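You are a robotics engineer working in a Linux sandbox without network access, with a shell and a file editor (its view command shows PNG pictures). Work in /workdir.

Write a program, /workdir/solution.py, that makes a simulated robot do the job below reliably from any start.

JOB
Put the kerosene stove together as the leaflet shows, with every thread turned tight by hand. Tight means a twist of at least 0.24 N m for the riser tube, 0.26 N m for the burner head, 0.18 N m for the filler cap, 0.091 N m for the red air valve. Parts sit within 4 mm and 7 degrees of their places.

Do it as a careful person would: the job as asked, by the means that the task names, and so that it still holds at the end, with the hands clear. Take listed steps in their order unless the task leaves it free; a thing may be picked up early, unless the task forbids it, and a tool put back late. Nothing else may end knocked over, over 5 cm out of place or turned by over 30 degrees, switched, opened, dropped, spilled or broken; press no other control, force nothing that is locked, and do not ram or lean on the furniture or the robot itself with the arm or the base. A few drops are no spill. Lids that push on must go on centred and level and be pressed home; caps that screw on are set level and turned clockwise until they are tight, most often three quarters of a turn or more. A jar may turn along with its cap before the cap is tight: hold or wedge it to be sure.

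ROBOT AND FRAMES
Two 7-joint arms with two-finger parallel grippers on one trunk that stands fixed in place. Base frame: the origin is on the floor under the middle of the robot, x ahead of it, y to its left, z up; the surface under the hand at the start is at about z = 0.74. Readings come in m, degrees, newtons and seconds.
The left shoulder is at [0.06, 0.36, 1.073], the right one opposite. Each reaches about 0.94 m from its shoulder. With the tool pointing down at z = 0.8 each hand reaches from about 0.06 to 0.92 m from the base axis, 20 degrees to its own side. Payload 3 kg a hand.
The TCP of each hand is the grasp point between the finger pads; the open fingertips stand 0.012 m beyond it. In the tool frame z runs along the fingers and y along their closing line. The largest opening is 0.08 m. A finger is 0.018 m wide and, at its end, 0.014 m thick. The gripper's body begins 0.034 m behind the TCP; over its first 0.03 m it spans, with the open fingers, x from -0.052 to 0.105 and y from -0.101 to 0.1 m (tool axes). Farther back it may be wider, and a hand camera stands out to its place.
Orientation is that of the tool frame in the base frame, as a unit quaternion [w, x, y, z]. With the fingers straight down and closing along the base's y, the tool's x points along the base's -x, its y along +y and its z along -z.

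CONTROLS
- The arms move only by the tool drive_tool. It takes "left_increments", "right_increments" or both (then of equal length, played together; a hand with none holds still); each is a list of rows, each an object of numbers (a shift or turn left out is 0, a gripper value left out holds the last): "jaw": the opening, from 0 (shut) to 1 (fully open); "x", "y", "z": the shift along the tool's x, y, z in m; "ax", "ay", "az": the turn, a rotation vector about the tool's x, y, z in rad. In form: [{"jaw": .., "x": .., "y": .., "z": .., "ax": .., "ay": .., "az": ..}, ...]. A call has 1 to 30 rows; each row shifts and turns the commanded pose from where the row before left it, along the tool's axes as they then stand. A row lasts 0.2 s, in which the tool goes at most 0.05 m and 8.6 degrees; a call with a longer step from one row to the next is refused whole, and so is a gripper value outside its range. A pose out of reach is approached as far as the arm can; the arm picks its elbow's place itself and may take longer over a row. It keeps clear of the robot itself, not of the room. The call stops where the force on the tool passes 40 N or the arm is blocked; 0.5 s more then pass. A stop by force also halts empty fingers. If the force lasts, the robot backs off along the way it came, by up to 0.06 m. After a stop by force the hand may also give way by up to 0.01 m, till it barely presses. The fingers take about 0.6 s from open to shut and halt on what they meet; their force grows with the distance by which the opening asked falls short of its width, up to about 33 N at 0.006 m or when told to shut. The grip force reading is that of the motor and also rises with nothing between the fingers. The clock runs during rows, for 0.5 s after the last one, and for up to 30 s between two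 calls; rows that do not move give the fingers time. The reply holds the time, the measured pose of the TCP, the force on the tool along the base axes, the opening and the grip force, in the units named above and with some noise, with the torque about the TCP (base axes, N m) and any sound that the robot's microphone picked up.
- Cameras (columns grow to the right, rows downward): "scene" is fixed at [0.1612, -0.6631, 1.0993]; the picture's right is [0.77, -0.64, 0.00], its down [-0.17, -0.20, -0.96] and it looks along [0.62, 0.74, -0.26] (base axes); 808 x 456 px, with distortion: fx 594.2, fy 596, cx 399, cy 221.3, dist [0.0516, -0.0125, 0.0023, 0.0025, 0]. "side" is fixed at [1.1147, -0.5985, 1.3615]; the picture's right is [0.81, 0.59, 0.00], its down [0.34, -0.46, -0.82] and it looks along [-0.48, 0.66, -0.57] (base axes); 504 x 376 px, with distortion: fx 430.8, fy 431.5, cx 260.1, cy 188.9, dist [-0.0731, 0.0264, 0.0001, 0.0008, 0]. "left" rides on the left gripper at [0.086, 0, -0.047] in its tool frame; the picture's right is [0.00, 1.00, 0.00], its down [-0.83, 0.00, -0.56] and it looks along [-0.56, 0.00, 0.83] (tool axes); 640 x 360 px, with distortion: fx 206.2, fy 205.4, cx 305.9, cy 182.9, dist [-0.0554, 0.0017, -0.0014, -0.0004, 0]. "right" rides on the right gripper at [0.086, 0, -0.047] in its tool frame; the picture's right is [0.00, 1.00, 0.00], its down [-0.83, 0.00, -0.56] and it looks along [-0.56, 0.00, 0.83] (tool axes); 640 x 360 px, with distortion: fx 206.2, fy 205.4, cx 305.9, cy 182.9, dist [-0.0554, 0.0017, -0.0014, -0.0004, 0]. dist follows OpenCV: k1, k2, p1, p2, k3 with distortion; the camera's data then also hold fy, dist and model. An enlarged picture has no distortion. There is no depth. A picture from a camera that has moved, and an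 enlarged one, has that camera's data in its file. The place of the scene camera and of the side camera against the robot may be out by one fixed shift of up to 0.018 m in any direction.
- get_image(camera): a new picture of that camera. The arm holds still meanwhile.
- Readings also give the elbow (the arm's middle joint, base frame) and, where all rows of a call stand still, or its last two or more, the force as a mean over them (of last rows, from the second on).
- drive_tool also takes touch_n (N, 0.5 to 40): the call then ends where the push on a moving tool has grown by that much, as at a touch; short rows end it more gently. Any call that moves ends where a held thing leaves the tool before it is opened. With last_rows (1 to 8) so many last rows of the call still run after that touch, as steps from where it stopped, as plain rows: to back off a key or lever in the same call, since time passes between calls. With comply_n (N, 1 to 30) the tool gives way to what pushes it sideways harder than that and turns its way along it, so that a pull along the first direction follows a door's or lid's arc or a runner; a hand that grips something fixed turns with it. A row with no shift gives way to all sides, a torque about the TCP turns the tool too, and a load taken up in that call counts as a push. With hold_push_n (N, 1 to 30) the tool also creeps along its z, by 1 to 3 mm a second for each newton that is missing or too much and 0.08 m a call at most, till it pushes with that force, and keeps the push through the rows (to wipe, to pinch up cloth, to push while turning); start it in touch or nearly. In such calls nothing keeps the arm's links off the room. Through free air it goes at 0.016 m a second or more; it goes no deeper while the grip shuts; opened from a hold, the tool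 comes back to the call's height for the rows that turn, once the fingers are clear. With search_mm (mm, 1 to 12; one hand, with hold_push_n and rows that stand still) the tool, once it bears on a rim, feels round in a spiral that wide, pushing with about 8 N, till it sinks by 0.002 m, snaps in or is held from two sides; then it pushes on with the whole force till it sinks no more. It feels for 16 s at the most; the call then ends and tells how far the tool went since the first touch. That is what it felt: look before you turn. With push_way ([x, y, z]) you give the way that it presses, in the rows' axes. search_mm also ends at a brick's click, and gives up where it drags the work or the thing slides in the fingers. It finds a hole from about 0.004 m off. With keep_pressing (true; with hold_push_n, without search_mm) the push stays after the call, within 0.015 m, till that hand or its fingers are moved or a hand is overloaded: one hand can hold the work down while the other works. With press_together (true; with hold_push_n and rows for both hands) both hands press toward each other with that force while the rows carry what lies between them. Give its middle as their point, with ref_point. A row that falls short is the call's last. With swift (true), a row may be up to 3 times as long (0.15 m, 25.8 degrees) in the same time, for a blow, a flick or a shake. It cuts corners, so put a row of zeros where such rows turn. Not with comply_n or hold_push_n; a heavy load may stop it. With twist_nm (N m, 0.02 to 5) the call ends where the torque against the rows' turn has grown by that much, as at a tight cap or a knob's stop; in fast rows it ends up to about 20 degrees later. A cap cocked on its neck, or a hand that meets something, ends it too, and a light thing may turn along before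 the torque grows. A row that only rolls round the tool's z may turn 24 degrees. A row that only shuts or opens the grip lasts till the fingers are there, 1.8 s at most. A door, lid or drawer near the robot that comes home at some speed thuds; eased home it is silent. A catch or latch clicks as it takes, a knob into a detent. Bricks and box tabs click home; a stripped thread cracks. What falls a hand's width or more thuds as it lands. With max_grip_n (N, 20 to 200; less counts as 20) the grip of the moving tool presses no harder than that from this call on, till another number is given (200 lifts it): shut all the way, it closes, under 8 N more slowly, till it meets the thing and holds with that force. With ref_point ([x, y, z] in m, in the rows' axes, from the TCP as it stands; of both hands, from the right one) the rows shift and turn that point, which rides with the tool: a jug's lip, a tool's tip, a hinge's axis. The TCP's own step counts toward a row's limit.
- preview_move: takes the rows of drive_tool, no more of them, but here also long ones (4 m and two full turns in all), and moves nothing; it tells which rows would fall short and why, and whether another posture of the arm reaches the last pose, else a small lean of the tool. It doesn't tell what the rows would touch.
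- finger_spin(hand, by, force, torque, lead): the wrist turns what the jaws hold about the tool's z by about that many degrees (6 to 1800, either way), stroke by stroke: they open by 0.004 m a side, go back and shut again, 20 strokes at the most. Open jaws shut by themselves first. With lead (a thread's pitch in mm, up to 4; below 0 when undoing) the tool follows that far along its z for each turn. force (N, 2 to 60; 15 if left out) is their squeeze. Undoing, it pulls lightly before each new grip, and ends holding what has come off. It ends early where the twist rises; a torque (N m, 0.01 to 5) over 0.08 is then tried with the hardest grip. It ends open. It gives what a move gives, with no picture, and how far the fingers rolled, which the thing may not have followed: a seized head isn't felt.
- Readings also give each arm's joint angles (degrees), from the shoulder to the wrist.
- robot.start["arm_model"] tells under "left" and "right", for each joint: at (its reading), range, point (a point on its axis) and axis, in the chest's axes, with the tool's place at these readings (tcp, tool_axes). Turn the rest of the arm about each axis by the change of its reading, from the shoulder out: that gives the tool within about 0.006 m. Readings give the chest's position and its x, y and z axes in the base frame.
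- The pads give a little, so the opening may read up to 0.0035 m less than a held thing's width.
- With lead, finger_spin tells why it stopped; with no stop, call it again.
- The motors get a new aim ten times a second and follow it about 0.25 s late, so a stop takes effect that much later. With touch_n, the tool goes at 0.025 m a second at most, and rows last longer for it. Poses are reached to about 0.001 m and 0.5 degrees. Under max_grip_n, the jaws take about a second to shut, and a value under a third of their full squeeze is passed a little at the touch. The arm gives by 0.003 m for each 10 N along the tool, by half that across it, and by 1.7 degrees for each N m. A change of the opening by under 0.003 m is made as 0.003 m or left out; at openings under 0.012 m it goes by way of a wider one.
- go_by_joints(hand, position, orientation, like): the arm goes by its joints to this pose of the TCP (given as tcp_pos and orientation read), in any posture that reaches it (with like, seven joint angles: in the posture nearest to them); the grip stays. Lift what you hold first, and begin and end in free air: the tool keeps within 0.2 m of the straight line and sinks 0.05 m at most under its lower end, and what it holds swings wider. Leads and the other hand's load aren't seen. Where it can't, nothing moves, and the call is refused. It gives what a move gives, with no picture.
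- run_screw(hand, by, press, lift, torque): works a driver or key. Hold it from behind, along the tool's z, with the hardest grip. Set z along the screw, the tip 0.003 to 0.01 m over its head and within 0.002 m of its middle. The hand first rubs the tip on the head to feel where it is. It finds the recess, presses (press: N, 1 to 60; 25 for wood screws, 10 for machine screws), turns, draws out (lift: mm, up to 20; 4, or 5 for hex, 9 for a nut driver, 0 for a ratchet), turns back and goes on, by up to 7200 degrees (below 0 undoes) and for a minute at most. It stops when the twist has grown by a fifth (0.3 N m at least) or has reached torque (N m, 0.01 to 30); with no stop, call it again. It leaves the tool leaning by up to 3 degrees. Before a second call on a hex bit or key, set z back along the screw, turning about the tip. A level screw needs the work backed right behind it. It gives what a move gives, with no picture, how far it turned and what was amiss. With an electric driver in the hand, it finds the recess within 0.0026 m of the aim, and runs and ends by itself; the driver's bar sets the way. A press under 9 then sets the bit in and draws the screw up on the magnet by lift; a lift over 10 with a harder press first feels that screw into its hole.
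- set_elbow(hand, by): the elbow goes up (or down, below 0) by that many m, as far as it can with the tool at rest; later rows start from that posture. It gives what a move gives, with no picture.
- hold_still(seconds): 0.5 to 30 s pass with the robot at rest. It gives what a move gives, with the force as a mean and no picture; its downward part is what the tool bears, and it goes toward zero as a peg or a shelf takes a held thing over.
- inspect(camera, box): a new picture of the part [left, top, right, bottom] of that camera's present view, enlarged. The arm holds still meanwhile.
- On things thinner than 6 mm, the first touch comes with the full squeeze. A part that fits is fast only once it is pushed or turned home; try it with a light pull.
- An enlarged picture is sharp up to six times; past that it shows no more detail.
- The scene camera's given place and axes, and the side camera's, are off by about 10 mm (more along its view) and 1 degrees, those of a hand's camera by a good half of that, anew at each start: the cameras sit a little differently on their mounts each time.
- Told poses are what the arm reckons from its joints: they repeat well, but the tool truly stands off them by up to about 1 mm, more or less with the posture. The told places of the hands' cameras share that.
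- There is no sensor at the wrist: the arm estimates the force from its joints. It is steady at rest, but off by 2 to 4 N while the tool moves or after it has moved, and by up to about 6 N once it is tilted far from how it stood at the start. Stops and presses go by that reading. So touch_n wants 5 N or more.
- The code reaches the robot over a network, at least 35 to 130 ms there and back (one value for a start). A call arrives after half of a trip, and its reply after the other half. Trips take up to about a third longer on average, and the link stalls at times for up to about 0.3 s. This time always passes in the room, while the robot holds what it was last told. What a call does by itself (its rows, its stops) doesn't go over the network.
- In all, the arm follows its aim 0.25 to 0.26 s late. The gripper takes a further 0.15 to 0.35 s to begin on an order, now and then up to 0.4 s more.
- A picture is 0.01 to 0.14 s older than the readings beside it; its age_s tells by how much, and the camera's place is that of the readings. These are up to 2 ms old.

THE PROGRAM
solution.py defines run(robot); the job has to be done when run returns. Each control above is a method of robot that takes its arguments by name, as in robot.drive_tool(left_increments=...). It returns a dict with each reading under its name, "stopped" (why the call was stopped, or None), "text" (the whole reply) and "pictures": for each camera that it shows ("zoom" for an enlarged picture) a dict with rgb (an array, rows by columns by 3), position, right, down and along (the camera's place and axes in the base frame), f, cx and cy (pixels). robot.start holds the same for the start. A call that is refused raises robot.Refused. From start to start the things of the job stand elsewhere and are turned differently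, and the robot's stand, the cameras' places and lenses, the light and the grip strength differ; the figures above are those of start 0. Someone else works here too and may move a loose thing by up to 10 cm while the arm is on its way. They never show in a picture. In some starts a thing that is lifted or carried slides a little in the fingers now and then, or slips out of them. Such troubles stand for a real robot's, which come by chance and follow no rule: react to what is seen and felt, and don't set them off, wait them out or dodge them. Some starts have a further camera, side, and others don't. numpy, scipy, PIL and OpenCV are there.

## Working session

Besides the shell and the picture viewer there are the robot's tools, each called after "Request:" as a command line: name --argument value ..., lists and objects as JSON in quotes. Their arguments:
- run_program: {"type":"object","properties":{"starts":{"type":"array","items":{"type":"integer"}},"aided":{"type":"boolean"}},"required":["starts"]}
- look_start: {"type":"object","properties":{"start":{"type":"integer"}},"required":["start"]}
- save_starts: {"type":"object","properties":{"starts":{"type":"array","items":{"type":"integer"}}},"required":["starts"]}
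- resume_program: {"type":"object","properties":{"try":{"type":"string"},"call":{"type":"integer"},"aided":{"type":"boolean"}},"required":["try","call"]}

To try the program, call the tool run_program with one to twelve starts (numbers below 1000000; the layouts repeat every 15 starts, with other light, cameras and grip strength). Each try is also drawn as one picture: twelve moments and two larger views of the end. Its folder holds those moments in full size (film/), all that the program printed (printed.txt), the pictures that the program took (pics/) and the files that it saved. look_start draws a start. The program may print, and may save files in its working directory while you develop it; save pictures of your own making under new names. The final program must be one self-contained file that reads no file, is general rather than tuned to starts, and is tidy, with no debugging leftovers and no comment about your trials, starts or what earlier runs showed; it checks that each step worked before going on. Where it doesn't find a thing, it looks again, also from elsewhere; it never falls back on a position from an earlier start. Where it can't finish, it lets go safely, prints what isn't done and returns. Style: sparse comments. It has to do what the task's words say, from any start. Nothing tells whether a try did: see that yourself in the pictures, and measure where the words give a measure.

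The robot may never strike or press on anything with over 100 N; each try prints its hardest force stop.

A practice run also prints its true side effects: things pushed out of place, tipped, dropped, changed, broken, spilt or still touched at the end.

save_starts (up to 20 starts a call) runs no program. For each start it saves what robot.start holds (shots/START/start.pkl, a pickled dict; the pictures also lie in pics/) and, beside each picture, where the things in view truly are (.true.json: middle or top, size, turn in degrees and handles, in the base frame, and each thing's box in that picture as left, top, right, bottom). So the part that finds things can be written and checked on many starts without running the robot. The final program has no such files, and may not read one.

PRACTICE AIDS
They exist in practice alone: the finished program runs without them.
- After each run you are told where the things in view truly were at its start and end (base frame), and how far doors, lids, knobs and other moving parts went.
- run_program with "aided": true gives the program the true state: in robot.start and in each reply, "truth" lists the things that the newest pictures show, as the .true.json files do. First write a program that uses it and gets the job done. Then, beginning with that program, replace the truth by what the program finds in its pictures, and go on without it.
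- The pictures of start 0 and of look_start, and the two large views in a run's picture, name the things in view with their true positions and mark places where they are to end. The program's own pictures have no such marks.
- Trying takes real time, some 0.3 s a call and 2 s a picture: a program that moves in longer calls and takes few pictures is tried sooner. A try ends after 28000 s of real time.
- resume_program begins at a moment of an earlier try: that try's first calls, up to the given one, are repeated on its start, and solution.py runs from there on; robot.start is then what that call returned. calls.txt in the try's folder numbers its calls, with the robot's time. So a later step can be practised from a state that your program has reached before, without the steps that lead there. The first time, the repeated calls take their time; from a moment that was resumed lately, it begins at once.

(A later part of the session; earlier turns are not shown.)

```bash
cd /workdir && cat src/h_plan.py; cat dev/x_slips.py
```

```text
# ---------------------------------------------------------------- choosing grasps and ways

TURNS = np.arange(24) * 15 * DEG
PAD_MIDDLE, PAD_HALF = 3.2 * MM, 7.8 * MM
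STAND_OFF = 0.07
PALM_SWEEP = 0.13  # how far from its axis a turning hand needs room
BERTHS = np.array([1, 2.5, 4.5, 9, 16, 26]) * MM
HAND = ((slice(0, 6), 4 * MM, 0), (slice(6, 11), 10 * MM, 2), (slice(11, 13), 14 * MM, 3))  # boxes, spacing of points, berth
MARGINS = np.concatenate([[BERTHS[berth]] * (boxes.stop - boxes.start) for boxes, _, berth in HAND])

Grasp = collections.namedtuple('Grasp', 'cost G width pitch kind')
Transfer = collections.namedtuple('Transfer', 'cost arm grasp source goal pick place', defaults=[None] * 6)
NO_TRANSFER = Transfer(np.inf)
FIST = Grasp(0, EYE, -12 * MM, 0, None)  # shut even when ajar


def ajar(width):
    return min(width + 12 * MM, FULL_OPENING)


def backing(T):
    """The way in which the open hand comes to a pose and leaves it."""
    return unit(EZ - T[..., :3, 2])


def over_table(tools, opening):
    """How far the hand is above the table, beyond its margins."""
    boxes, up = hand_boxes(opening), tools[..., 2, :3]
    lowest = up @ boxes.mean(2).T - np.abs(up) @ np.ptp(boxes, axis=2).T / 2
    return tools[..., 2, 3] - TABLE + (lowest - MARGINS).min(-1)


@functools.lru_cache(32)
def hand_points(opening):
    return [np.concatenate([block('grey', *box).cloud(step) for box in hand_boxes(opening)[boxes] / MM]) for boxes, step, _ in HAND]


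class Relief:
    """Height maps of the table with what is on it, widened by each of the berths."""
    CELL, CORNER, SHAPE = 2 * MM, (0.3, -0.9), (500, 900)

    def __init__(self, cloud):
        heights = np.full(self.SHAPE, TABLE, np.float32)
        np.maximum.at(heights.reshape(-1), self.cells(*cloud.T[:2]), cloud[:, 2].astype(np.float32))
        heights = cv2.morphologyEx(heights, cv2.MORPH_CLOSE, np.ones((7, 7), np.uint8))
        self.maps = [cv2.dilate(heights, disc(round(b / self.CELL))).ravel() + np.float32(b) for b in BERTHS]

    def cells(self, x, y):
        i, j = (np.clip(((v - c) / self.CELL).astype(np.int32), 0, n - 1) for v, c, n in zip((x, y), self.CORNER, self.SHAPE))
        return i * self.SHAPE[1] + j

    def gaps(self, poses, points, berths):
        """For each berth and pose, the least height of the points over the map."""
        x, y, z = np.float32(poses[:, :3]).transpose(1, 0, 2) @ np.float32(np.c_[points, np.ones(len(points))].T)
        cells = self.cells(x, y)
        return np.array([(z - self.maps[b][cells]).min(1) for b in berths])

    def hand_gap(self, tools, opening, berth=0):
        return np.min([self.gaps(tools, points, [max(least, berth)])[0]
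                       for points, (*_, least) in zip(hand_points(round(opening, 3)), HAND)], 0)

    def crowding(self, tools, opening):
        """A cost for how near the hand is to things; infinite where it touches."""
        cost = np.zeros(len(tools))
        for points, (*_, least) in zip(hand_points(round(opening, 3)), HAND):
            gaps = self.gaps(tools, points, range(least, least + 3))
            cost += np.where(gaps[0] < 0, np.inf, [0.3, 0.12] @ np.clip(-gaps[1:] / (3 * MM), 0, 1))
        return cost

    def forearm_gap(self, points, berth=4):
        return (points[..., 2] - self.maps[berth][self.cells(points[..., 0], points[..., 1])]).min(-1)


@functools.lru_cache(None)
def grasps(model, grips, *fixtures):
    """Ways to hold a thing, best first. G is the tool's pose in the thing's frame."""
    out = []
    for rank, (low, high, width, *place) in enumerate(grips):
        frame = spin(place[0] * DEG) @ pose([place[1] * MM, place[2] * MM, 0]) if place else EYE
        cloud = apply(inv(frame), np.concatenate([m.cloud for m in (model, *fixtures)]))
        boxes = hand_boxes(width * MM + 1.6 * MM) + np.r_[[0.5 * MM] * 6, MARGINS[6:]][:, None, None] * [-1, 1]
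        line = np.linspace(low, high, int(high - low) * 2) * MM
        most = {TANK: 10, BLOCK: 30, PAN_RING: 40}.get(model, 180)
        for pitch, e, h in itertools.product(np.arange(-most, most + 1, 10) * DEG, np.array([0, 3, -3, 5, -5, 7, -7, 8.6, -8.6]) * MM,
                                             np.arange(high + 8, max(low - 4, high - 32), -1.5) * MM):
            if e and not 25 * DEG < abs(pitch) < 155 * DEG:
                continue
            G = pose([e, 0, h], aimed(0, pitch))
            reach = np.abs((line[:, None] * EZ - G[:3, 3]) @ G[:3, :3]).max(1)
            length = (reach < PAD_HALF).sum() * 0.5
            G = G @ lift(-PAD_MIDDLE)
            if length < min(4, 0.7 * (high - low)):
                continue
            x, y, z = apply(inv(G), cloud).T
            if not any(((x > x0) & (x < x1) & (y > y0) & (y < y1) & (z > z0) & (z < z1)).any() for (x0, x1), (y0, y1), (z0, z1) in boxes):
                by_wings = model is VALVE and rank  # only upright fingers get down to the wings of the lying valve
                lean = 2.5 * abs(abs(pitch) - 85 * DEG) + 4 * (pitch > 0) if by_wings else abs(pitch)
                _, aside, ahead = apply(inv(G @ MOUNT), -0.04 * EZ)
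                unseen = abs(aside) > 0.88 * ahead or model is LEG and pitch < -50 * DEG  # the seat, by the hand's camera
                cost = (4 / length + 0.5 * (reach.min() / PAD_HALF) ** 2 + lean + 25 * abs(e) + 0.3 * rank * (not place)
                        + 3 * abs(h - high * MM) + 3 * unseen + 0.5 * norm(frame[:2, 3]) / (width * MM))
                out += [Grasp(cost, frame @ spin(a) @ G, width * MM, pitch, (rank, a, pitch)) for a in (0, np.pi)[:1 + bool(place)]]
    return sorted(out, key=lambda g: g.cost)


class Site:
    """Poses of a thing, to be taken from or put at. `way`: the direction in which it leaves them;
    `lean`: how far the hand may lean there."""

    def __init__(self, poses, relief, way=EZ, costs=0.0, lean=63 * DEG):
        self.poses, self.relief, self.way, self.lean = np.array(poses), relief, way, lean
        self.costs = costs + np.zeros(len(poses))
        self.rated = {}

    def off_table(self, some):
        """For each grasp and pose, whether the hand points down and clears the table."""
        tools, widths = self.poses @ np.array([g.G for g in some])[:, None], np.array([g.width for g in some])
        out = tools[..., 2, 2] < -np.cos(self.lean)
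        for width in set(widths):
            out[widths == width] &= over_table(tools[widths == width], ajar(width)) > 0.7 * MM
        return out

    def rate(self, arm, some):
        """For each grasp and pose, the cost of the arm's holding the thing there, and its posture."""
        new = [g for g in some if (arm, id(g)) not in self.rated]
        if new:
            tools = self.poses @ np.array([g.G for g in new])[:, None]
            costs = np.where(self.off_table(new) & arm.chain.may_reach(tools), self.costs, np.inf)
            for g, T, cost in zip(new, tools, costs):
                k = np.flatnonzero(np.isfinite(cost))
                cost[k] += self.relief.crowding(T[k], ajar(g.width))
                for ways in (backing(T), np.tile(self.way, (len(T), 1)))[:1 + (self.way[2] < 0.99)]:
                    for back in (0.025, STAND_OFF):
                        k = np.flatnonzero(np.isfinite(cost))
                        cost[k[self.relief.hand_gap(shifted(T[k], back * ways[k]), ajar(g.width)) < 0]] = np.inf
            q, free = np.zeros((*costs.shape, 7)), np.isfinite(costs)
            if free.any():
                q[free], ok = arm.chain.solve(tools[free])
                q_off, off = arm.chain.follow(shifted(tools[free], 0.04 * self.way), q[free], 8)
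                forearm = np.concatenate([arm.chain.forearm(q[free]), arm.chain.forearm(q_off)], 1)
                ok &= off & (self.relief.forearm_gap(forearm) > 0)
                close = self.relief.forearm_gap(forearm, 5) < 0
                costs[free] += np.where(ok, 0.5 * arm.chain.strain(q[free]) + 0.6 * close, np.inf)
            self.rated.update({(arm, id(g)): rating for g, rating in zip(new, zip(costs, q))})
        return [np.array(column) for column in zip(*(self.rated[arm, id(g)] for g in some))]


def spun(thing, aside=np.zeros(3)):
    """The poses in which a thing looks just as it does."""
    T = shifted(thing.T, aside + EZ * max(thing.sunk, 0))
    if thing.model.folds:
        return [T]
    return [T @ spin(heading(T[2, :2]) * (abs(T[2, 2]) < 0.95) + a) for a in TURNS]


def shortlist(thing, *sites):
    """Of each kind of grasp that clears the table at the sites, the best one and the shallowest one."""
    kinds, some = collections.defaultdict(list), thing.grasps
    for site in sites:
        some = list(itertools.compress(some, site.off_table(some).any(1))) if some else []
    for g in some:
        kinds[g.kind].append(g)
    depth = lambda g: g.G[:3, 3] @ g.G[:3, 2] + 4 * MM * g.cost
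    return list({id(g): g for kind in kinds.values() for g in (kind[0], min(kind, key=depth))}.values())


def transfers(arms, thing, source, goal=None):
    """For each of the source's poses, the cheapest way to take the thing from there to the goal; NO_TRANSFER if none."""
    best, listed = [NO_TRANSFER] * len(source.poses), shortlist(thing, source, goal or source)
    for arm in arms if listed else ():
        some = list(itertools.compress(listed, np.isfinite(source.rate(arm, listed)[0]).any(1)))
        if some:
            (picks, q_pick), (places, q_place) = source.rate(arm, some), (goal or source).rate(arm, some)
            costs = picks + ([g.cost for g in some] + places.min(1) + thing.doubts(arm, some))[:, None]
            for i, k in enumerate(costs.argmin(0)):
                j = places[k].argmin()
                if costs[k, i] < best[i].cost:
                    best[i] = Transfer(costs[k, i], arm, some[k], source.poses[i], (goal or source).poses[j], q_pick[k, i], q_place[k, j])
    return best


def cheapest(options):
    """The option of the least cost, or None."""
    return min((o for o in options if o and np.isfinite(o.cost)), key=lambda o: o.cost, default=None)


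def room_for(transfer):
    """Points that the hand and the forearm pass at both ends of a transfer."""
    hand, out = np.concatenate(hand_points(ajar(transfer.grasp.width))), []
    for T, q in zip([transfer.source, transfer.goal] @ transfer.grasp.G, (transfer.pick, transfer.place)):
        points = np.r_[apply(T, hand), transfer.arm.chain.forearm(q[None])[0]]
        out += [points + backing(T) * back for back in (0, 0.025, STAND_OFF)]
    return underside(np.concatenate(out))


def underside(points):
    points = points[points[:, 2].argsort()]
    return points[np.unique(np.round(points[:, :2] / (7 * MM)), axis=0, return_index=True)[1]]


def resting(thing, rest, spot, tilt=0.0):
    """Poses in which the thing stands at the spot, or from which it drops into that rest; in pairs that look alike."""
    poses = [rot(EX * tilt) @ rest[:3, :3] @ rot(EZ * (a + (not thing.model.folds) * np.pi / 2)) for a in (0, np.pi)]
    poses = [pose(-R @ thing.model.centre * [1, 1, 0] - EZ * (thing.model.cloud @ R[2]).min(), R) for R in poses]
    return [pose(spot) @ spin(a) @ T for a in TURNS for T in poses]


def scrapes(tree, poses, model):
    """Whether a thing that passes through the poses comes close to the tree's points, and closer than it was."""
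    points = sparse(model) @ poses[:, :3, :3].transpose(0, 2, 1) + poses[:, None, :3, 3]
    gaps = tree.query(points, distance_upper_bound=9 * MM)[0].min(1)
    return gaps.min() < gaps[0] - 2 * MM


def pushed(thing, point, way, count=8):
    """The poses that a thing passes when a point of it is pushed that way over the table."""
    poses, step = [thing.T], way / count
    for k in range(count):
        lever = (point + k * step - apply(poses[-1], thing.model.centre)) * [1, 1, 0]
        turn = np.cross(lever, step) / (0.36 * thing.model.radius ** 2 + lever @ lever)
        poses.append(shifted(turned(poses[-1], turn, point + k * step), step))
    return np.array(poses)


def strokes_past(thing):
    """Ways of a leg, held level just over the table, that begin beside the thing and sweep it along."""
    points = apply(thing.T, thing.model.cloud) - thing.middle
    for a, side, past in itertools.product(TURNS, (-1, 1), (0.03, 0.012)):
        across = bearing(a + side * np.pi / 2)
        foot = thing.middle + across * ((points @ across).min() - 11 * MM) + bearing(a) * past
        start = pose([*foot[:2], TABLE + 7 * MM], rot(EZ * (a + np.pi)) @ rot(EY * 86 * DEG))
        for length, turn in itertools.product((0.05, 0.09, 0.13), np.array([0, 25, 50]) * DEG):
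            yield between(start, shifted(turned(start, EZ * side * turn, foot), length * bearing(a + side * (np.pi + turn) / 2)), 8)


def way_gaps(arm, a, b, relief, load, berth):
    """The least gap at each point of the way from posture a to b. `load`: points of what the hand holds."""
    count = int(np.abs((b - a) * [1, 1, 1, 1, 0.5, 0.5, 0.25]).max() / (0.6 * DEG)) + 2
    q = np.linspace(a, b, count)
    tools = arm.chain.forward(q)[0]
    return np.min([relief.hand_gap(tools, arm.opening, berth), relief.gaps(tools, load, [berth])[0],
                   relief.forearm_gap(arm.chain.forearm(q))], 0)


def raised(arm, q, level, relief, load):
    """A posture about over q at that level, with a free way between them; q itself if there is none."""
    T = arm.chain.forward(q[None])[0][0]
    inward = unit((arm.chain.shoulder - T[:3, 3]) * [1, 1, 0])
    asides = [inward * d for d in (0, 0.02, 0.05, 0.09)] + [bearing(a) * 0.04 for a in TURNS[::3]]
    goals = np.array([shifted(T, EZ * (level - T[2, 3]) + aside) for aside in asides])
    found, ok = arm.chain.follow(goals, np.tile(q, (len(goals), 1)))
    for top in found[ok]:
        gaps = way_gaps(arm, q, top, relief, load, 0)
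        if gaps.min() > min(gaps[0] - 2 * MM, 0):
            return top
    return q


def route(arm, q, relief, load):
    """Postures that lead to q: up, across and down, no higher than need be."""
    level = arm.chain.forward(np.array([arm.q, q]))[0][:, 2, 3].max()
    for berth, rise in itertools.product((4, 2), (0, 0.025, 0.05, 0.08, 0.12, 0.17, 0.23, 0.3)):
        a, b = (raised(arm, end, level + rise, relief, load) for end in (arm.q, q))
        if way_gaps(arm, a, b, relief, load, berth).min() > 0:
            return [a, b, q]
    raise Mishap('there is no free way for the arm')
import glob,re,numpy as np
num=lambda s:[float(x) for x in re.findall(r'-?\d+\.?\d*',s)]
rows=[]; takes={}
for f in sorted(glob.glob('/workdir/runs/0[2-4]*/log.txt')):
    run=f.split('/')[-2]
    if run[:3] in('031','030','037') or int(run[:3])<25: continue
    L=open(f).read().split('\n')
    for i,l in enumerate(L):
        m=re.search(r' slipped (.*?) ([\d.]+) *$',l)
        if not m or 'MISHAP' in l: continue
        name=m[1]; k=max(j for j in range(i) if f' take {name} ' in L[j]); tk=re.search(r'pitch (-?\d+) (\[.*?\]) lean (\d+)',L[k])
        ms=[x for x in L[k:i] if f'measure {name}' in x]; src=num(re.findall(r'\[[^\]v]*\]',ms[0])[1]) if ms else None
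        g=[x for x in L[k:i] if 'gripped' in x]; n0=int(g[-1].split()[0][1:]); n1=int(l.split()[0][1:])
        nxt=next((x for x in L[i:i+150] if re.search(rf"measure {name} 0\.[3-9]",x)),None); dst=num(re.findall(r'\[[^\]v]*\]',nxt)[1]) if nxt else None
        stop=next((re.search(r'row (\d+)',x)[1] for x in L[i-2:i] if 'row' in x),'-')
        rows.append((name,run,tk[1],tk[2],tk[3],'calls',n1-n0,'row',stop,'open',m[2],src and np.round(src[:2]),dst and np.round(dst),src and dst and round(np.hypot(src[0]-dst[0],src[1]-dst[1]))))
for r in sorted(rows,key=lambda r:r[:2]): print(*r)
```

```bash
cd /workdir && cat src/f_arm.py; grep -n "LEAFLET\|BURNER\|BLOCK\|SLOTS" src/b_models.py; cat dev/t_job.py; ls runs | tr '\n' ' ' | fold -w 200 | tail -n 12; ls runs/040_start72 runs/032_start87; ls shots
```

```text
# ---------------------------------------------------------------- driving one arm

FULL_OPENING = 0.08


class Mishap(Exception):
    """A step did not go as planned and has to be thought out again."""


class Slip(Mishap):
    """The held thing has got away from the fingers."""


class Bump(Mishap):
    """The hand has met something where nothing should be."""


class Cornered(Mishap):
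    """There is no room for the hand."""


def rows_to(start, goal, length, turn=7 * DEG, about=np.zeros(3)):
    """Rows from start to goal. The point `about` (tool frame) goes straight."""
    w = rotvec(start[:3, :3].T @ goal[:3, :3])
    count = int(max((norm(apply(goal - start, about)) + norm(np.cross(w, about))) / length, norm(w) / turn)) + 1
    path = between(start, goal, count, about)
    return [dict(zip(('x', 'y', 'z', 'ax', 'ay', 'az'), map(float, [*(inv(p) @ q)[:3, 3], *w / count])))
            for p, q in zip(path, path[1:])]


def pause(count):
    return [{'x': 0.0}] * count


class Arm:
    def __init__(self, robot, readings, side):
        self.robot, self.readings, self.side = robot, readings, side
        chest = pose(readings['chest position'], np.array(readings['chest axes']).T)
        self.chain = Chain(readings['arm_model'][side], chest)
        self.lens = readings['pictures'][side]
        self.mount, self.still = MOUNT, False
        self.table_tone = np.array([4.6, -0.29, -0.03])
        self.offset = np.zeros(3)  # from the told place of the tool to the one that its pictures give
        told = inv(self.T) @ View(self.lens).T
        self.told = told if norm(apply(told - MOUNT, [0 * EZ, 0.1 * EZ])).max() > 2.3 * MM else MOUNT

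    def call(self, control, **arguments):
        try:
            reply = getattr(self.robot, control)(**arguments)
        except self.robot.Refused as refusal:
            raise Mishap(f'{control} was refused: {refusal}') from None
        self.readings.update(reply)
        self.still = control in ('get_image', 'inspect')
        return reply

    def read(self, name):
        return np.array(self.readings[f'{self.side}_{name}'], float)

    @property
    def T(self):
        return pose(self.read('tcp_pos') + self.offset, Rotation.from_quat(np.roll(self.read('orientation'), -1)).as_matrix())

    @property
    def q(self):
        return self.read('joint angles') * DEG

    @property
    def opening(self):
        return float(self.read('opening'))

    def drive(self, rows, **options):
        """Plays the rows; returns why they were stopped, if they were."""
        for k in range(0, len(rows), 30):
            stopped = self.call('drive_tool', **{f'{self.side}_increments': rows[k:k + 30]}, **options)['stopped']
            if stopped:
                return stopped
        return None

    def move(self, goal, length=0.03, turn=7 * DEG, about=np.zeros(3), wait=0, **options):
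        return self.drive(rows_to(self.T, goal, length, turn, about) + pause(wait), **options)

    def rest(self):
        if not self.still:
            self.drive(pause(3))

    def settle(self, goal, tolerance=0.3 * MM, about=np.zeros(3)):
        """Corrects the pose until the point `about` is where it should be."""
        for _ in range(4):
            if norm(apply(self.T, about) - apply(goal, about)) < tolerance and norm(rotvec(self.T[:3, :3].T @ goal[:3, :3])) < DEG:
                break
            self.move(goal, 0.01, about=about, wait=2)

    def go(self, goal, q):
        quaternion = np.roll(Rotation.from_matrix(goal[:3, :3]).as_quat(), 1)
        try:
            return self.call('go_by_joints', hand=self.side, position=(goal[:3, 3] - self.offset).tolist(),
                             orientation=quaternion.tolist(), like=(q / DEG).tolist())['stopped']
        except Mishap as refusal:
            dbg('REFUSED', refusal)  #D
            return self.trace(q)

    def trace(self, q):
        """Takes the tool along the way that the joints would take to q, at an even pace."""
        way = self.chain.forward(np.linspace(self.q, q, 9))[0]
        count = max(8 * norm(np.diff(way[:, :3, 3], axis=0)).max() / 0.03,
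                    8 * norm(rotvec(way[1:, :3, :3] @ way[:-1, :3, :3].transpose(0, 2, 1))).max() / (7 * DEG))
        way = self.chain.forward(np.linspace(self.q, q, int(count) + 2))[0]
        return self.drive([row for a, b in zip(way, way[1:]) for row in rows_to(a, b, 0.04, 8 * DEG)])

    def jaw(self, opening, **options):
        self.drive([{'jaw': float(np.clip(opening / FULL_OPENING, 0, 1))}], **options)

    def camera(self):
        whole = View(self.lens, self.mount)
        whole.T = self.T @ self.mount
        return whole

    def sees(self, point):
        whole = self.camera()
        return norm(point - whole.eye) < 0.48 and whole.inside(whole.project(point), 35)

    def picture(self, points=None, margin=0.0):
        """The whole view, or the part of it round the points."""
        if points is None:
            return self.view(self.call('get_image', camera=self.side)['pictures'][self.side])
        whole = self.camera()
        pixels = np.clip(whole.project(points), 0, whole.size)
        span = np.ptp(pixels, axis=0) + 2 * margin / whole.pixel_size(np.mean(points, 0))
        size = whole.size * np.clip((span / whole.size).max(), 1 / 6, 1)
        corner = np.clip((pixels.min(0) + pixels.max(0) - size) / 2, 0, whole.size - size)
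        box = [*map(float, corner), *map(float, corner + size)]
        return self.view(self.call('inspect', camera=self.side, box=box)['pictures']['zoom'])

    def view(self, picture):
        view = View(picture, self.mount, self.told)
        self.offset = view.tool[:3, 3] - self.read('tcp_pos')
        view.blinds = [(hand_in_view(round(self.opening, 4)), view.tool)]
        if 'dist' in picture and np.any(picture['dist']):
            teal = (view.tones[..., 1] < -0.16) & (np.abs(view.tones[..., 2] + 0.03) < 0.15)
            if teal.mean() > 0.08:
                self.table_tone = np.median(view.tones[teal], 0)
        view.table_tone = self.table_tone
        return view

    def calibrate(self):
        """Finds how the camera sits on the hand, from pictures of the fingers."""
        self.mount = MOUNT
        for opening, reach, sides in ((0.04, 12 * MM, [0]), (FULL_OPENING, 2 * MM, [-1, 1])):
            self.jaw(opening)
            self.drive(pause(2))
            model = fingers(opening)
            views = [self.picture(apply(self.T, model.cloud[model.cloud[:, 1] * s >= 0]), reach + 2 * MM) for s in sides]
            for view in views:
                view.T, view.blinds = self.mount, []
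            F, quality = locate(views, model, [EYE], np.array([1, 1, 2]) * reach, [reach] * 3 + [1.2 * DEG] * 3,
                                axes=MOUNT[:3, :3], tries=5)
            self.mount = inv(F) @ self.mount
        dbg('calibrated', self.side, round(quality, 2), (self.mount - MOUNT)[:3, 3] / MM, rotvec(self.mount[:3, :3] @ MOUNT[:3, :3].T) / DEG)  #D
        if quality < 0.3:
            self.move(turned(shifted(self.T, EZ * 0.03), EZ * 25 * DEG, self.T[:3, 3]))
            raise Mishap(f'the {self.side} fingers are not to be made out')
46:BURNER = Model(
60:SLOTS = [pose([x * MM, 0, 7 * MM]) for x in (-100, -55, -10)]
62:BLOCK = Model(
66:LEAFLET = Model(
exec(open('/workdir/dev/offline.py').read())
LOG=[]
def dbg(*a,**k):
    if a[0] in('make way','shift','MISHAP'): LOG.append(' '.join(str(x.round().astype(int).tolist() if isinstance(x,np.ndarray) else x) for x in a).replace("'",''))
print=lambda *a,_p=print,**k: _p(*a,**k) if k else None
def goto(self,q):
    arm=self.arm; load=apply(self.grip,self.held.model.cloud) if self.held else np.zeros((1,3))
    route(arm,q,Relief(self.world.cloud(self.held)),load); put(arm,q)
def put(arm,q):
    T=arm.chain.forward(q[None])[0][0]; r=arm.readings
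    r[f'{arm.side}_joint angles']=q/DEG; r[f'{arm.side}_tcp_pos']=T[:3,3]; r[f'{arm.side}_orientation']=np.roll(Rotation.from_matrix(T[:3,:3]).as_quat(),1)
def amove(arm,goal,*a,**k):
    q,ok=arm.chain.follow(goal[None],arm.q[None]); put(arm,q[0])
Arm.move=amove; Arm.calibrate=lambda a:True
def jaw(arm,o): arm.readings[f'{arm.side}_opening']=o
Arm.jaw=jaw
def take(self,thing,tr):
    self.use(tr.arm); thing.T=tr.source; g=tr.source@tr.grasp.G
    self.reach(shifted(g,backing(g)*STAND_OFF),tr.pick); put(tr.arm,tr.pick); tr.arm.jaw(tr.grasp.width)
    thing.attach(None); self.held,self.grasp,self.width,self.grip=thing,tr.grasp,tr.grasp.width,inv(tr.grasp.G); self.last=tr
def release(self,T):
    self.arm.move(T@inv(self.grip)); self.held.T=T; self.held=None; self.arm.jaw(ajar(self.width)); self.arm.move(shifted(self.arm.T,backing(self.arm.T)*STAND_OFF))
def set_down(self,goal,near):
    t=self.held; self.reach(shifted(goal@inv(self.grip),EZ*.03),near); release(self,goal)
    rest=min(t.rests,key=lambda T:abs(np.arccos(T[2,2])-np.arccos(np.clip(t.T[2,2],-1,1))))
    up=unit(t.T[2,:3]*[1,1,0] if abs(rest[2,2])<.99 else EX)*norm(rest[2,:2])+EZ*rest[2,2]
    T=turned(t.T,swing(t.T[:3,:3]@up,EZ),t.T[:3,3]); t.T=pose([*T[:2,3],TABLE+rest[2,3]],T[:3,:3])
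    LOG.append(f'relay {t.name} {self.arm.side[0]}{self.last.cost:.1f} to {goal[:2,3].round(2)} tilt {np.arccos(np.clip(goal[2,2],-1,1))/DEG:.0f}')
def drag(self,thing,tr): self.take(thing,tr); release(self,tr.goal)
def place(self,step):
    tr=self.fetch(step); self.reach(tr.goal@lift(step.depth+.03)@inv(self.grip),tr.place); release(self,tr.goal@lift(-step.travel)); step.part.attach(self.world.tank)
    if tr.cost>1.5 or step.part.name=="air valve": LOG.append(f'({step.part.name} {tr.cost:.1f}/{tr.grasp.pitch/DEG:.0f})')
def tighten(self,step):
    p,s=self.plan_strokes(step); self.use(p.arm); self.reach(shifted(p.source@p.grasp.G,EZ*.045),p.pick)
    if s<3: LOG.append(f'({step.part.name} stroke {s/DEG:.0f})')
def nudge(self,part):
    t0=time.time(); p=self.plan_push(part)
    if not p: raise Mishap(f'no push {time.time()-t0:.0f}s')
    self.use(p.arm); p.arm.jaw(0); self.reach(shifted(p.source,backing(p.source)*STAND_OFF),p.pick)
    way=unit((p.goal-p.source)[:3,3]); tip=(p.source[:3,3]+p.source[:3,2]*8*MM)*[1,1,0]
    part.T=pushed(part,tip+.026*way,.06*way)[-1]; put(p.arm,p.pick); p.arm.move(shifted(p.goal,EZ*.07))
    LOG.append(f'nudge {p.arm.side[0]} from {(tip[:2]/MM).round()} way {heading(way)/DEG:.0f} lean {np.arccos(-p.source[2,2])/DEG:.0f} {time.time()-t0:.0f}s')
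Workshop.nudge=nudge
Cell.withdraw=lambda s,w: s.arm.move(shifted(s.arm.T,w)); Cell.travel=goto; Cell.take=take; Cell.set_down=set_down; Cell.drag=drag; Job.place=place; Job.tighten=tighten; Cell.survey=lambda *a:None; Workshop.study_tank=lambda s:None; Job.check_fit=lambda *a:None; World.forget=lambda *a:None
_p=Job.persist; Job.persist=lambda s,*a,tries=0:_p(s,*a,tries=2)
if __name__=='__main__':
  for n in map(int,sys.argv[1:]):
    job=make_job(n%15,n//15); t0=time.time(); LOG.clear()
    if n%15==6: job.world.tank.T=turned(job.world.tank.T,-EY*5*DEG,np.array([.551,0,.754]))
    job.work()
    print(n,'OK' if len(job.finished)==len(job.steps) else 'FAILED',round(time.time()-t0),'; '.join(LOG),flush=True)
002_start7 003_start13 004_start13 005_start13 006_start13 007_start0 007_start15 007_start30 008_start16 008_start17 008_start18 008_start19 008_start20 008_start21 008_start22 008_start29 009_start1
6 010_start16 011_start16 012_start31 013_start2 014_start14 014_start2 015_start2 016_start2 017_start14 018_start14 018_start2 018_start5 019_start14 019_start17 019_start2 019_start29 020_start14 0
21_start14 022_start33 022_start36 022_start37 022_start42 022_start45 022_start46 023_start46 024_start45 025_start49 025_start51 025_start53 025_start54 025_start55 025_start56 025_start57 025_start
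58 026_start51 027_start51 028_start51 028_start55 028_start57 028_start61 028_start63 028_start64 028_start67 028_start68 029_start60 029_start61 029_start62 029_start63 029_start65 029_start66 029_s
tart69 029_start70 029_start71 029_start72 029_start73 029_start74 030_start74 031_start75 031_start76 031_start77 031_start78 031_start79 031_start80 031_start81 031_start82 031_start83 031_start84 0
31_start85 031_start86 032_start87 032_start88 032_start89 032_start90 032_start91 032_start92 032_start93 032_start94 032_start95 032_start96 032_start97 032_start98 034_start46 034_start49 034_start
51 034_start61 034_start62 034_start66 034_start67 034_start72 034_start74 034_start80 034_start97 034_start99 035_start100 035_start101 035_start102 035_start103 035_start104 035_start105 035_start10
6 035_start107 035_start108 035_start109 035_start110 035_start112 036_start113 036_start114 036_start115 036_start116 036_start117 036_start118 036_start119 036_start120 036_start121 036_start122 036
_start123 036_start124 037_start18 037_start20 037_start54 037_start55 037_start57 037_start58 039_start121 040_start101 040_start105 040_start108 040_start110 040_start112 040_start117 040_start121 0
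40_start42 040_start45 040_start66 040_start71 040_start72 041_start125 041_start126 041_start127 041_start128 041_start129 041_start130 041_start131 041_start132 041_start133 041_start134 041_start13
5 041_start136 runs/032_start87:
calls.txt
ck
film.png
log.txt
printed.txt
solution.py
v

runs/040_start72:
calls.txt
ck
film.png
log.txt
printed.txt
solution.py
v
0
1
10
11
117
12
121
13
14
2
3
4
5
51
6
67
7
72
76
8
80
9
```

```bash
cd /workdir && python3 dev/x_slips.py | cut -c1-190; sed -n 40,80p src/b_models.py; grep -h " leaflet " runs/03[245]*/log.txt runs/040*/log.txt | awk 'NR%4==0' | sed 's/.*(\[/[/' | sort | uniq | head -50
```

```text
air valve 029_start62 80 [0. 10.15 14.06] 11 calls 17 row 2 open 11.2 [868. 153.] [716. 288. 744.] 204
air valve 029_start72 -80 [0. 10.15 14.06] 11 calls 17 row 5 open 0.0 [779. 367.] None None
air valve 029_start74 -80 [0. 10.15 14.06] 11 calls 17 row - open 10.9 [702. 304.] None None
air valve 029_start74 -80 [0. 10.15 14.06] 11 calls 19 row - open 0.0 [702. 304.] None None
air valve 039_start121 -90 [0. 10.2 13.5] 0 calls 6 row 7 open 3.4 [818. 223.] [781. 332. 752.] 116
air valve 040_start108 90 [0. 10.2 13.5] 1 calls 4 row 7 open 0.0 [592.  98.] None None
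air valve 040_start112 -90 [0. 10.2 13.5] 0 calls 4 row 4 open 0.0 [632. 487.] [691. 456. 747.] 67
burner head 034_start72 -60 [5.77 0. 49.1 ] 60 calls 4 row 2 open 0.0 [ 955. -391.] None None
burner head 035_start101 0 [0. 0. 46.2] 0 calls 5 row 5 open 0.0 [ 668. -347.] [ 631. -334.  788.] 39
burner head 035_start101 0 [0. 0. 46.2] 57 calls 4 row 5 open 0.0 [ 652. -443.] [ 661. -577.  788.] 135
burner head 040_start105 0 [0. 0. 46.2] 0 calls 3 row 5 open 11.5 [ 641. -363.] [ 705. -375.  740.] 65
burner head 040_start71 0 [0. 0. 46.2] 0 calls 3 row 8 open 0.0 [ 663. -347.] [ 668. -349.  747.] 5
filler cap 034_start46 0 [0. 0. 17.2] 0 calls 4 row 4 open 0.0 [630. 194.] [685. 173. 769.] 60
filler cap 034_start99 0 [0. 0. 17.2] 1 calls 5 row 5 open 0.0 [843. 225.] [805. 293. 769.] 78
filler cap 035_start110 -30 [1.6 0. 18.27] 29 calls 6 row 14 open 0.0 [860.  34.] [831. 210. 757.] 179
filler cap 035_start110 -90 [3.2 0. 14. ] 1 calls 4 row 5 open 0.0 [831. 210.] [712. 264. 757.] 130
filler cap 040_start101 0 [0. 0. 17.2] 0 calls 4 row 4 open 0.0 [753. 352.] [886. 409. 757.] 145
filler cap 040_start110 -30 [1.6 0. 18.27] 30 calls 4 row 19 open 0.0 [860.  34.] [851.  95. 740.] 61
inner flame cap 029_start72 30 [-1.6 0. 19.87] 30 calls 4 row - open 0.0 [877. -98.] [848. -51. 741.] 56
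leg 1 029_start71 0 [0. 0. 140.7] 0 calls 4 row - open 0.0 [ 818. -258.] [ 830. -346.  746.] 88
leg 2 035_start108 110 [-11.61 0. 22.91] 21 calls 4 row 3 open 0.0 [692. 319.] [583. 376. 744.] 123
outer flame cap 032_start93 0 [0. 0. 20.1] 0 calls 3 row 7 open 0.0 [628.   8.] [640.   9. 740.] 11
outer flame cap 035_start108 0 [0. 0. 20.1] 0 calls 3 row 6 open 0.0 [626.   8.] [627.   8. 740.] 1
outer flame cap 035_start112 0 [0. 0. 20.1] 0 calls 4 row 6 open 0.0 [708. -29.] [767. -29. 768.] 59
outer flame cap 040_start121 0 [0. 0. 20.1] 0 calls 4 row 6 open 0.0 [ 655. -268.] [ 675. -364.  761.] 98
outer flame cap 040_start71 -40 [2.06 0. 17.85] 40 calls 5 row 16 open 0.0 [ 926. -303.] [ 821. -258.  740.] 114
pan ring 025_start49 0 [-34.55 59.84 14.8 ] 0 calls 4 row - open 0.0 [860. 461.] [794. 211. 740.] 258
pan ring 028_start51 0 [69.1 -0. 16.3] 1 calls 3 row - open 0.0 [734. 283.] [750. 286. 738.] 16
pan ring 028_start51 0 [69.1 -0. 16.3] 1 calls 4 row - open 0.0 [750. 286.] None None
pan ring 029_start61 0 [34.55 59.84 14.8 ] 0 calls 2 row 5 open 0.0 [787. 305.] [786. 305. 740.] 2
pan ring 029_start66 0 [69.1 -0. 14.8] 0 calls 9 row - open 0.0 [738. 284.] None None
pan ring 034_start74 0 [0. 57.3 14.8] 0 calls 4 row 7 open 0.0 [847. 412.] [847. 413. 741.] 0
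pan ring 040_start105 0 [0. 57.3 14.8] 0 calls 4 row 6 open 0.0 [759. 265.] [768. 264. 740.] 9
riser tube 025_start49 -70 [6.01 0. 26.29] 20 calls 2 row 1 open 0.0 [ 645. -119.] [ 624. -139.  754.] 29
riser tube 025_start49 -60 [5.77 0. 31.3 ] 29 calls 4 row - open 0.0 [ 624. -139.] [ 687. -150.  754.] 64
riser tube 028_start61 50 [-7.45 0. 21.26] 40 calls 5 row - open 0.0 [ 599. -257.] [723. -92. 753.] 206
riser tube 028_start61 80 [-6.15 0. 19.76] 10 calls 2 row 4 open 0.0 [723. -92.] [725. -90. 752.] 3
riser tube 028_start61 70 [-6.01 0. 20.29] 20 calls 3 row - open 0.0 [725. -90.] [798. -68. 752.] 75
riser tube 028_start61 90 [-3.2 0. 17.7] 0 calls 5 row - open 0.0 [798. -68.] None None
riser tube 029_start60 50 [-5.45 0. 19.76] 40 calls 3 row - open 0.0 [ 649. -182.] [ 653. -181.  752.] 4
riser tube 035_start108 40 [-5.06 0. 32.15] 50 calls 4 row 6 open 0.0 [ 730. -296.] [ 731. -295.  753.] 2
riser tube 035_start108 40 [-5.06 0. 32.15] 50 calls 4 row 6 open 0.0 [ 731. -295.] [ 616. -333.  752.] 121
riser tube 040_start112 40 [-5.06 0. 20.15] 50 calls 7 row 13 open 0.0 [589. 229.] None None
riser tube 040_start42 40 [-5.06 0. 20.15] 49 calls 3 row 7 open 0.0 [ 630. -445.] [ 633. -444.  753.] 3
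spirit cup 029_start61 -10 [0.56 0. 18.65] 10 calls 4 row - open 0.0 [815. -44.] [822. -59. 739.] 17
spirit cup 034_start46 0 [0. 0. 14.2] 0 calls 3 row 9 open 0.0 [ 690. -435.] [ 690. -434.  741.] 1
spirit cup 034_start49 0 [0. 0. 14.2] 0 calls 3 row 5 open 0.0 [ 726. -360.] [ 726. -360.  741.] 0
strainer 035_start100 0 [0. 0. 23.7] 1 calls 4 row 3 open 0.0 [663. -57.] [707. -46. 761.] 46
strainer 035_start110 0 [0. 0. 23.7] 2 calls 5 row 3 open 0.0 [642. 354.] [656. 297. 763.] 59
strainer 035_start110 130 [-2.45 0. -1.06] 51 calls 7 row 7 open 0.0 [658. 297.] [673. 406. 749.] 109
tank 034_start99 0 [0. 0. 94.] 0 calls 5 row - open 9.299999999999999 [688. 147.] None None
wind guard 032_start93 0 [0. 0. 28.] 0 calls 5 row - open 0.0 [735. -59.] [675. -96. 740.] 70
wind guard 034_start61 -10 [0.56 0. 27.95] 10 calls 3 row 9 open 0.0 [ 729. -195.] [ 718. -200.  739.] 12
wind guard 035_start100 10 [-0.56 0. 27.95] 10 calls 4 row 4 open 0.0 [776.  -4.] [772. -30. 740.] 26
wind guard 035_start105 0 [0. 0. 28.] 0 calls 5 row 4 open 0.0 [ 657. -273.] None None
    Lathe('brass', [(0, 32), (12, 32), (12, 40.1), (2.45, 40.1), (2.45, 50), (0, 50)]),
    Lathe('black', [(0, 50), (6.5, 50), (9.45, 52.2), (9.45, 61.8), (7, 65.1), (0, 65.1)]))
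RISER = Model(
    Lathe('brass', [(5.1, 0), (12.2, 0), (12.9, 0.7), (12.9, 14.4), (12.3, 14.8), (12.9, 15.2), (12.9, 26.2), (3.9, 26.2),
                    *capped(3.9, 41.2, 1), (0, 41.2), (0, 14), (5.1, 14)]))
SPIRIT_CUP = Model(Lathe('copper', [(4.6, 0), (25.1, 0), (25.1, 12), (22.5, 12), (22.5, 2.9), (4.6, 2.9)]))
BURNER = Model(
    Lathe('brown', [(4.5, 0), (9.3, 0), (9.3, 20), (22, 30), (29.1, 30), (29.1, 33), (23.55, 33), *capped(23.55, 44, 1.5),
                    (15.5, 44), *capped(15.5, 50, 1.5), (0, 50), (0, 14), (4.5, 14)]),
    Lathe('brass', [(0, 50), (6.1, 50), *capped(6.1, 60, 1.2), (0, 60)]))
INNER_CAP = Model(Lathe('steel', [(6.8, 0), (10.5, 0), *capped(10.5, 15.1, 1.5), (0, 15.1), (0, 12), (6.8, 12)]))
OUTER_CAP = Model(Lathe('black', [(16.3, 0), (19.7, 0), *capped(19.7, 27, 1.55), (0, 27), (0, 24), (16.3, 24)]))
WIND_GUARD = Model(Lathe('blue', [(25.2, 0), (28.7, 0), *capped(28.7, 33.9, 0.6), (25.2, 33.9)]))
LEG = Model(
    Lathe('steel', [(0, 0), (4.6, 0), (4.6, 146), (7.5, 149.8), (7.5, 153), (2.96, 153), (2.96, 158), (0.9, 162), (0, 162)]))
PAN_RING = Model(
    Lathe('black', [(60.1, 0), (78.1, 0), (78.1, 9.6), (60.1, 9.6)]),
    *(Lathe('black', [(4.3, 0), (12.9, 0), (12.9, 9.5), (4.3, 9.5)], pose(T[:3, 3] * [1, 1, 0])) for T in SOCKETS),
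    *(block('black', (36.5, 76), (-2.9, 2.9), (2.3, 14.6), spin(a * DEG)) for a in (90, 210, 330)),
    folds=3)
SLOTS = [pose([x * MM, 0, 7 * MM]) for x in (-100, -55, -10)]
HOLE_DEPTH = 19.5 * MM
BLOCK = Model(
    block('wood', (-125, 125), (-30, 30), (0, 26.5)),
    *(Lathe('black', [(0, 26.4), (r, 26.4), (r, 26.6), (0, 26.6)], pose(EX * x * MM)) for x, r in ((35, 7.5), (92, 10.3))),
    folds=1)
LEAFLET = Model(
    Convex('paper', [(x, y, z) for y in (-210, 210) for x, z in ((0, 1.5), (2, 0), (191, 265), (193, 263.5))]),
    Convex('paper', [(x, y, z) for y in (-145, 145) for x, z in ((8, 0), (185, 0), (185, 2), (8, 2))]),
    folds=1)


def fingers(opening):
    """Both fingers in the tool's frame."""
    sections = ([(8.76, -6.57, 0, 9.41), (8.76, 8.42, 0, 9.41), (7.63, 9.55, 0, 9.41)],
                [(8.79, -6.57, 9.41, 14.44), (8.79, 8.42, 9.41, 14.18), (7.66, 9.55, 9.41, 14.18)],
                [(8.87, -6.57, 7.71, 15.4), (10.69, -27, 19.48, 27.21)])
    return Model(*(Convex('black', [(s * x, y, z) for x, z, *ys in section for y in ys for s in (-1, 1)],
                          pose([0.92 * MM, 0, 0.2 * MM]) @ spin(a) @ pose(EY * opening / 2))
                   for section in sections for a in (0, np.pi)), folds=1)

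[916.22, 92.63, 740.07]), 1.0713079973221893) 
[917.54, 93.35, 740.07]), 1.2108699140897963) 
[917.68, 93.17, 740.06]), 1.1896749612418416) 
[918.73, 93.24, 740.05]), 1.1242880915696267) 
[955.32, -35.76, 740.04]), 1.8957231825910714) 
[955.7 , -36.19, 740.04]), 1.8448562255242755) 
[955.91, -34.76, 740.03]), 1.9351056685065333) 
[956.61, -35.37, 740.06]), 1.793377956865306) 
[966.72, -27.41, 740.07]), -0.43382836848863543) 
[968.42, 7.24, 740.07]), -12.21516466622903) 
[968.78, -24.83, 740.01]), 0.7484610191428523) 
[971.11, 51.47, 740.11]), 9.332160522093757) 
[971.13, 207.18, 740.08]), -8.933242414881219) 
[971.55, 207.55, 740.06]), -8.62381968789048) 
[971.56, 205.65, 740.09]), -8.327168892603698) 
[971.73, 52.94, 740.1 ]), 9.61560725407631) 
[971.97, 51.21, 740.09]), 9.674896498191856) 
[972.9 , 208.79, 740.06]), -8.04226989700149) 
[972.91, 208.46, 740.07]), -8.082416656521) 
[975.94, 95.62, 740.04]), -1.8391486737909046) 
[977.98, -57.91, 740.1 ]), -8.49145652306517) 
[978.55, -58.36, 740.08]), -8.475396886012405) 
[978.69, -59.13, 740.08]), -8.938089439908833) 
[978.82, -57.93, 740.08]), -8.428820399129533) 
[979.22, 14.49, 740.1 ]), 7.719861455474904) 
[979.58, 19.09, 740.06]), 7.838542074972055) 
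[979.71, 19.64, 740.05]), 7.827757657834557) 
[980.55, -13.17, 740.04]), 7.628073765862627) 
[980.88, 201.1 , 740.08]), 0.39575174503158933) 
[982.98, 199.61, 740.08]), -0.022245956228560657) 
[983.02, 202.28, 740.06]), -0.18212405057476574) 
[983.29, -14.35, 740.04]), 8.0012103240795) 
[983.65, -14.79, 740.07]), 7.976937627526262) 
[983.67, -76.24, 740.08]), -7.1225904960097335) 
[983.87, -77.16, 740.1 ]), -7.097298276809862) 
[984.67, -14.25, 740.04]), 7.9117613689232495) 
[984.77, -74.97, 740.02]), -6.76027491009481) 
[984.85, -10.74, 740.05]), 8.093840440760875) 
[984.96, -71.44, 740. ]), -6.468550678228826) 
[987.16, 111.45, 740.05]), 4.027111177425016) 
[987.53, -75.34, 740.06]), -7.146199930895664) 
[987.56, -75.36, 740.05]), -7.002988644202047) 
[989.44, 50.8 , 740.06]), -13.3749067283487) 
[989.48, 51.62, 740.03]), -13.559372646107136) 
[989.68, 50.18, 740.07]), -13.567746134155337) 
[992.76, 79.01, 740.08]), 10.006109500123015) 
[992.87, 78.95, 740.07]), 9.9570114204247) 
[995.18, 79.32, 740.03]), 9.354629096716629) 
```

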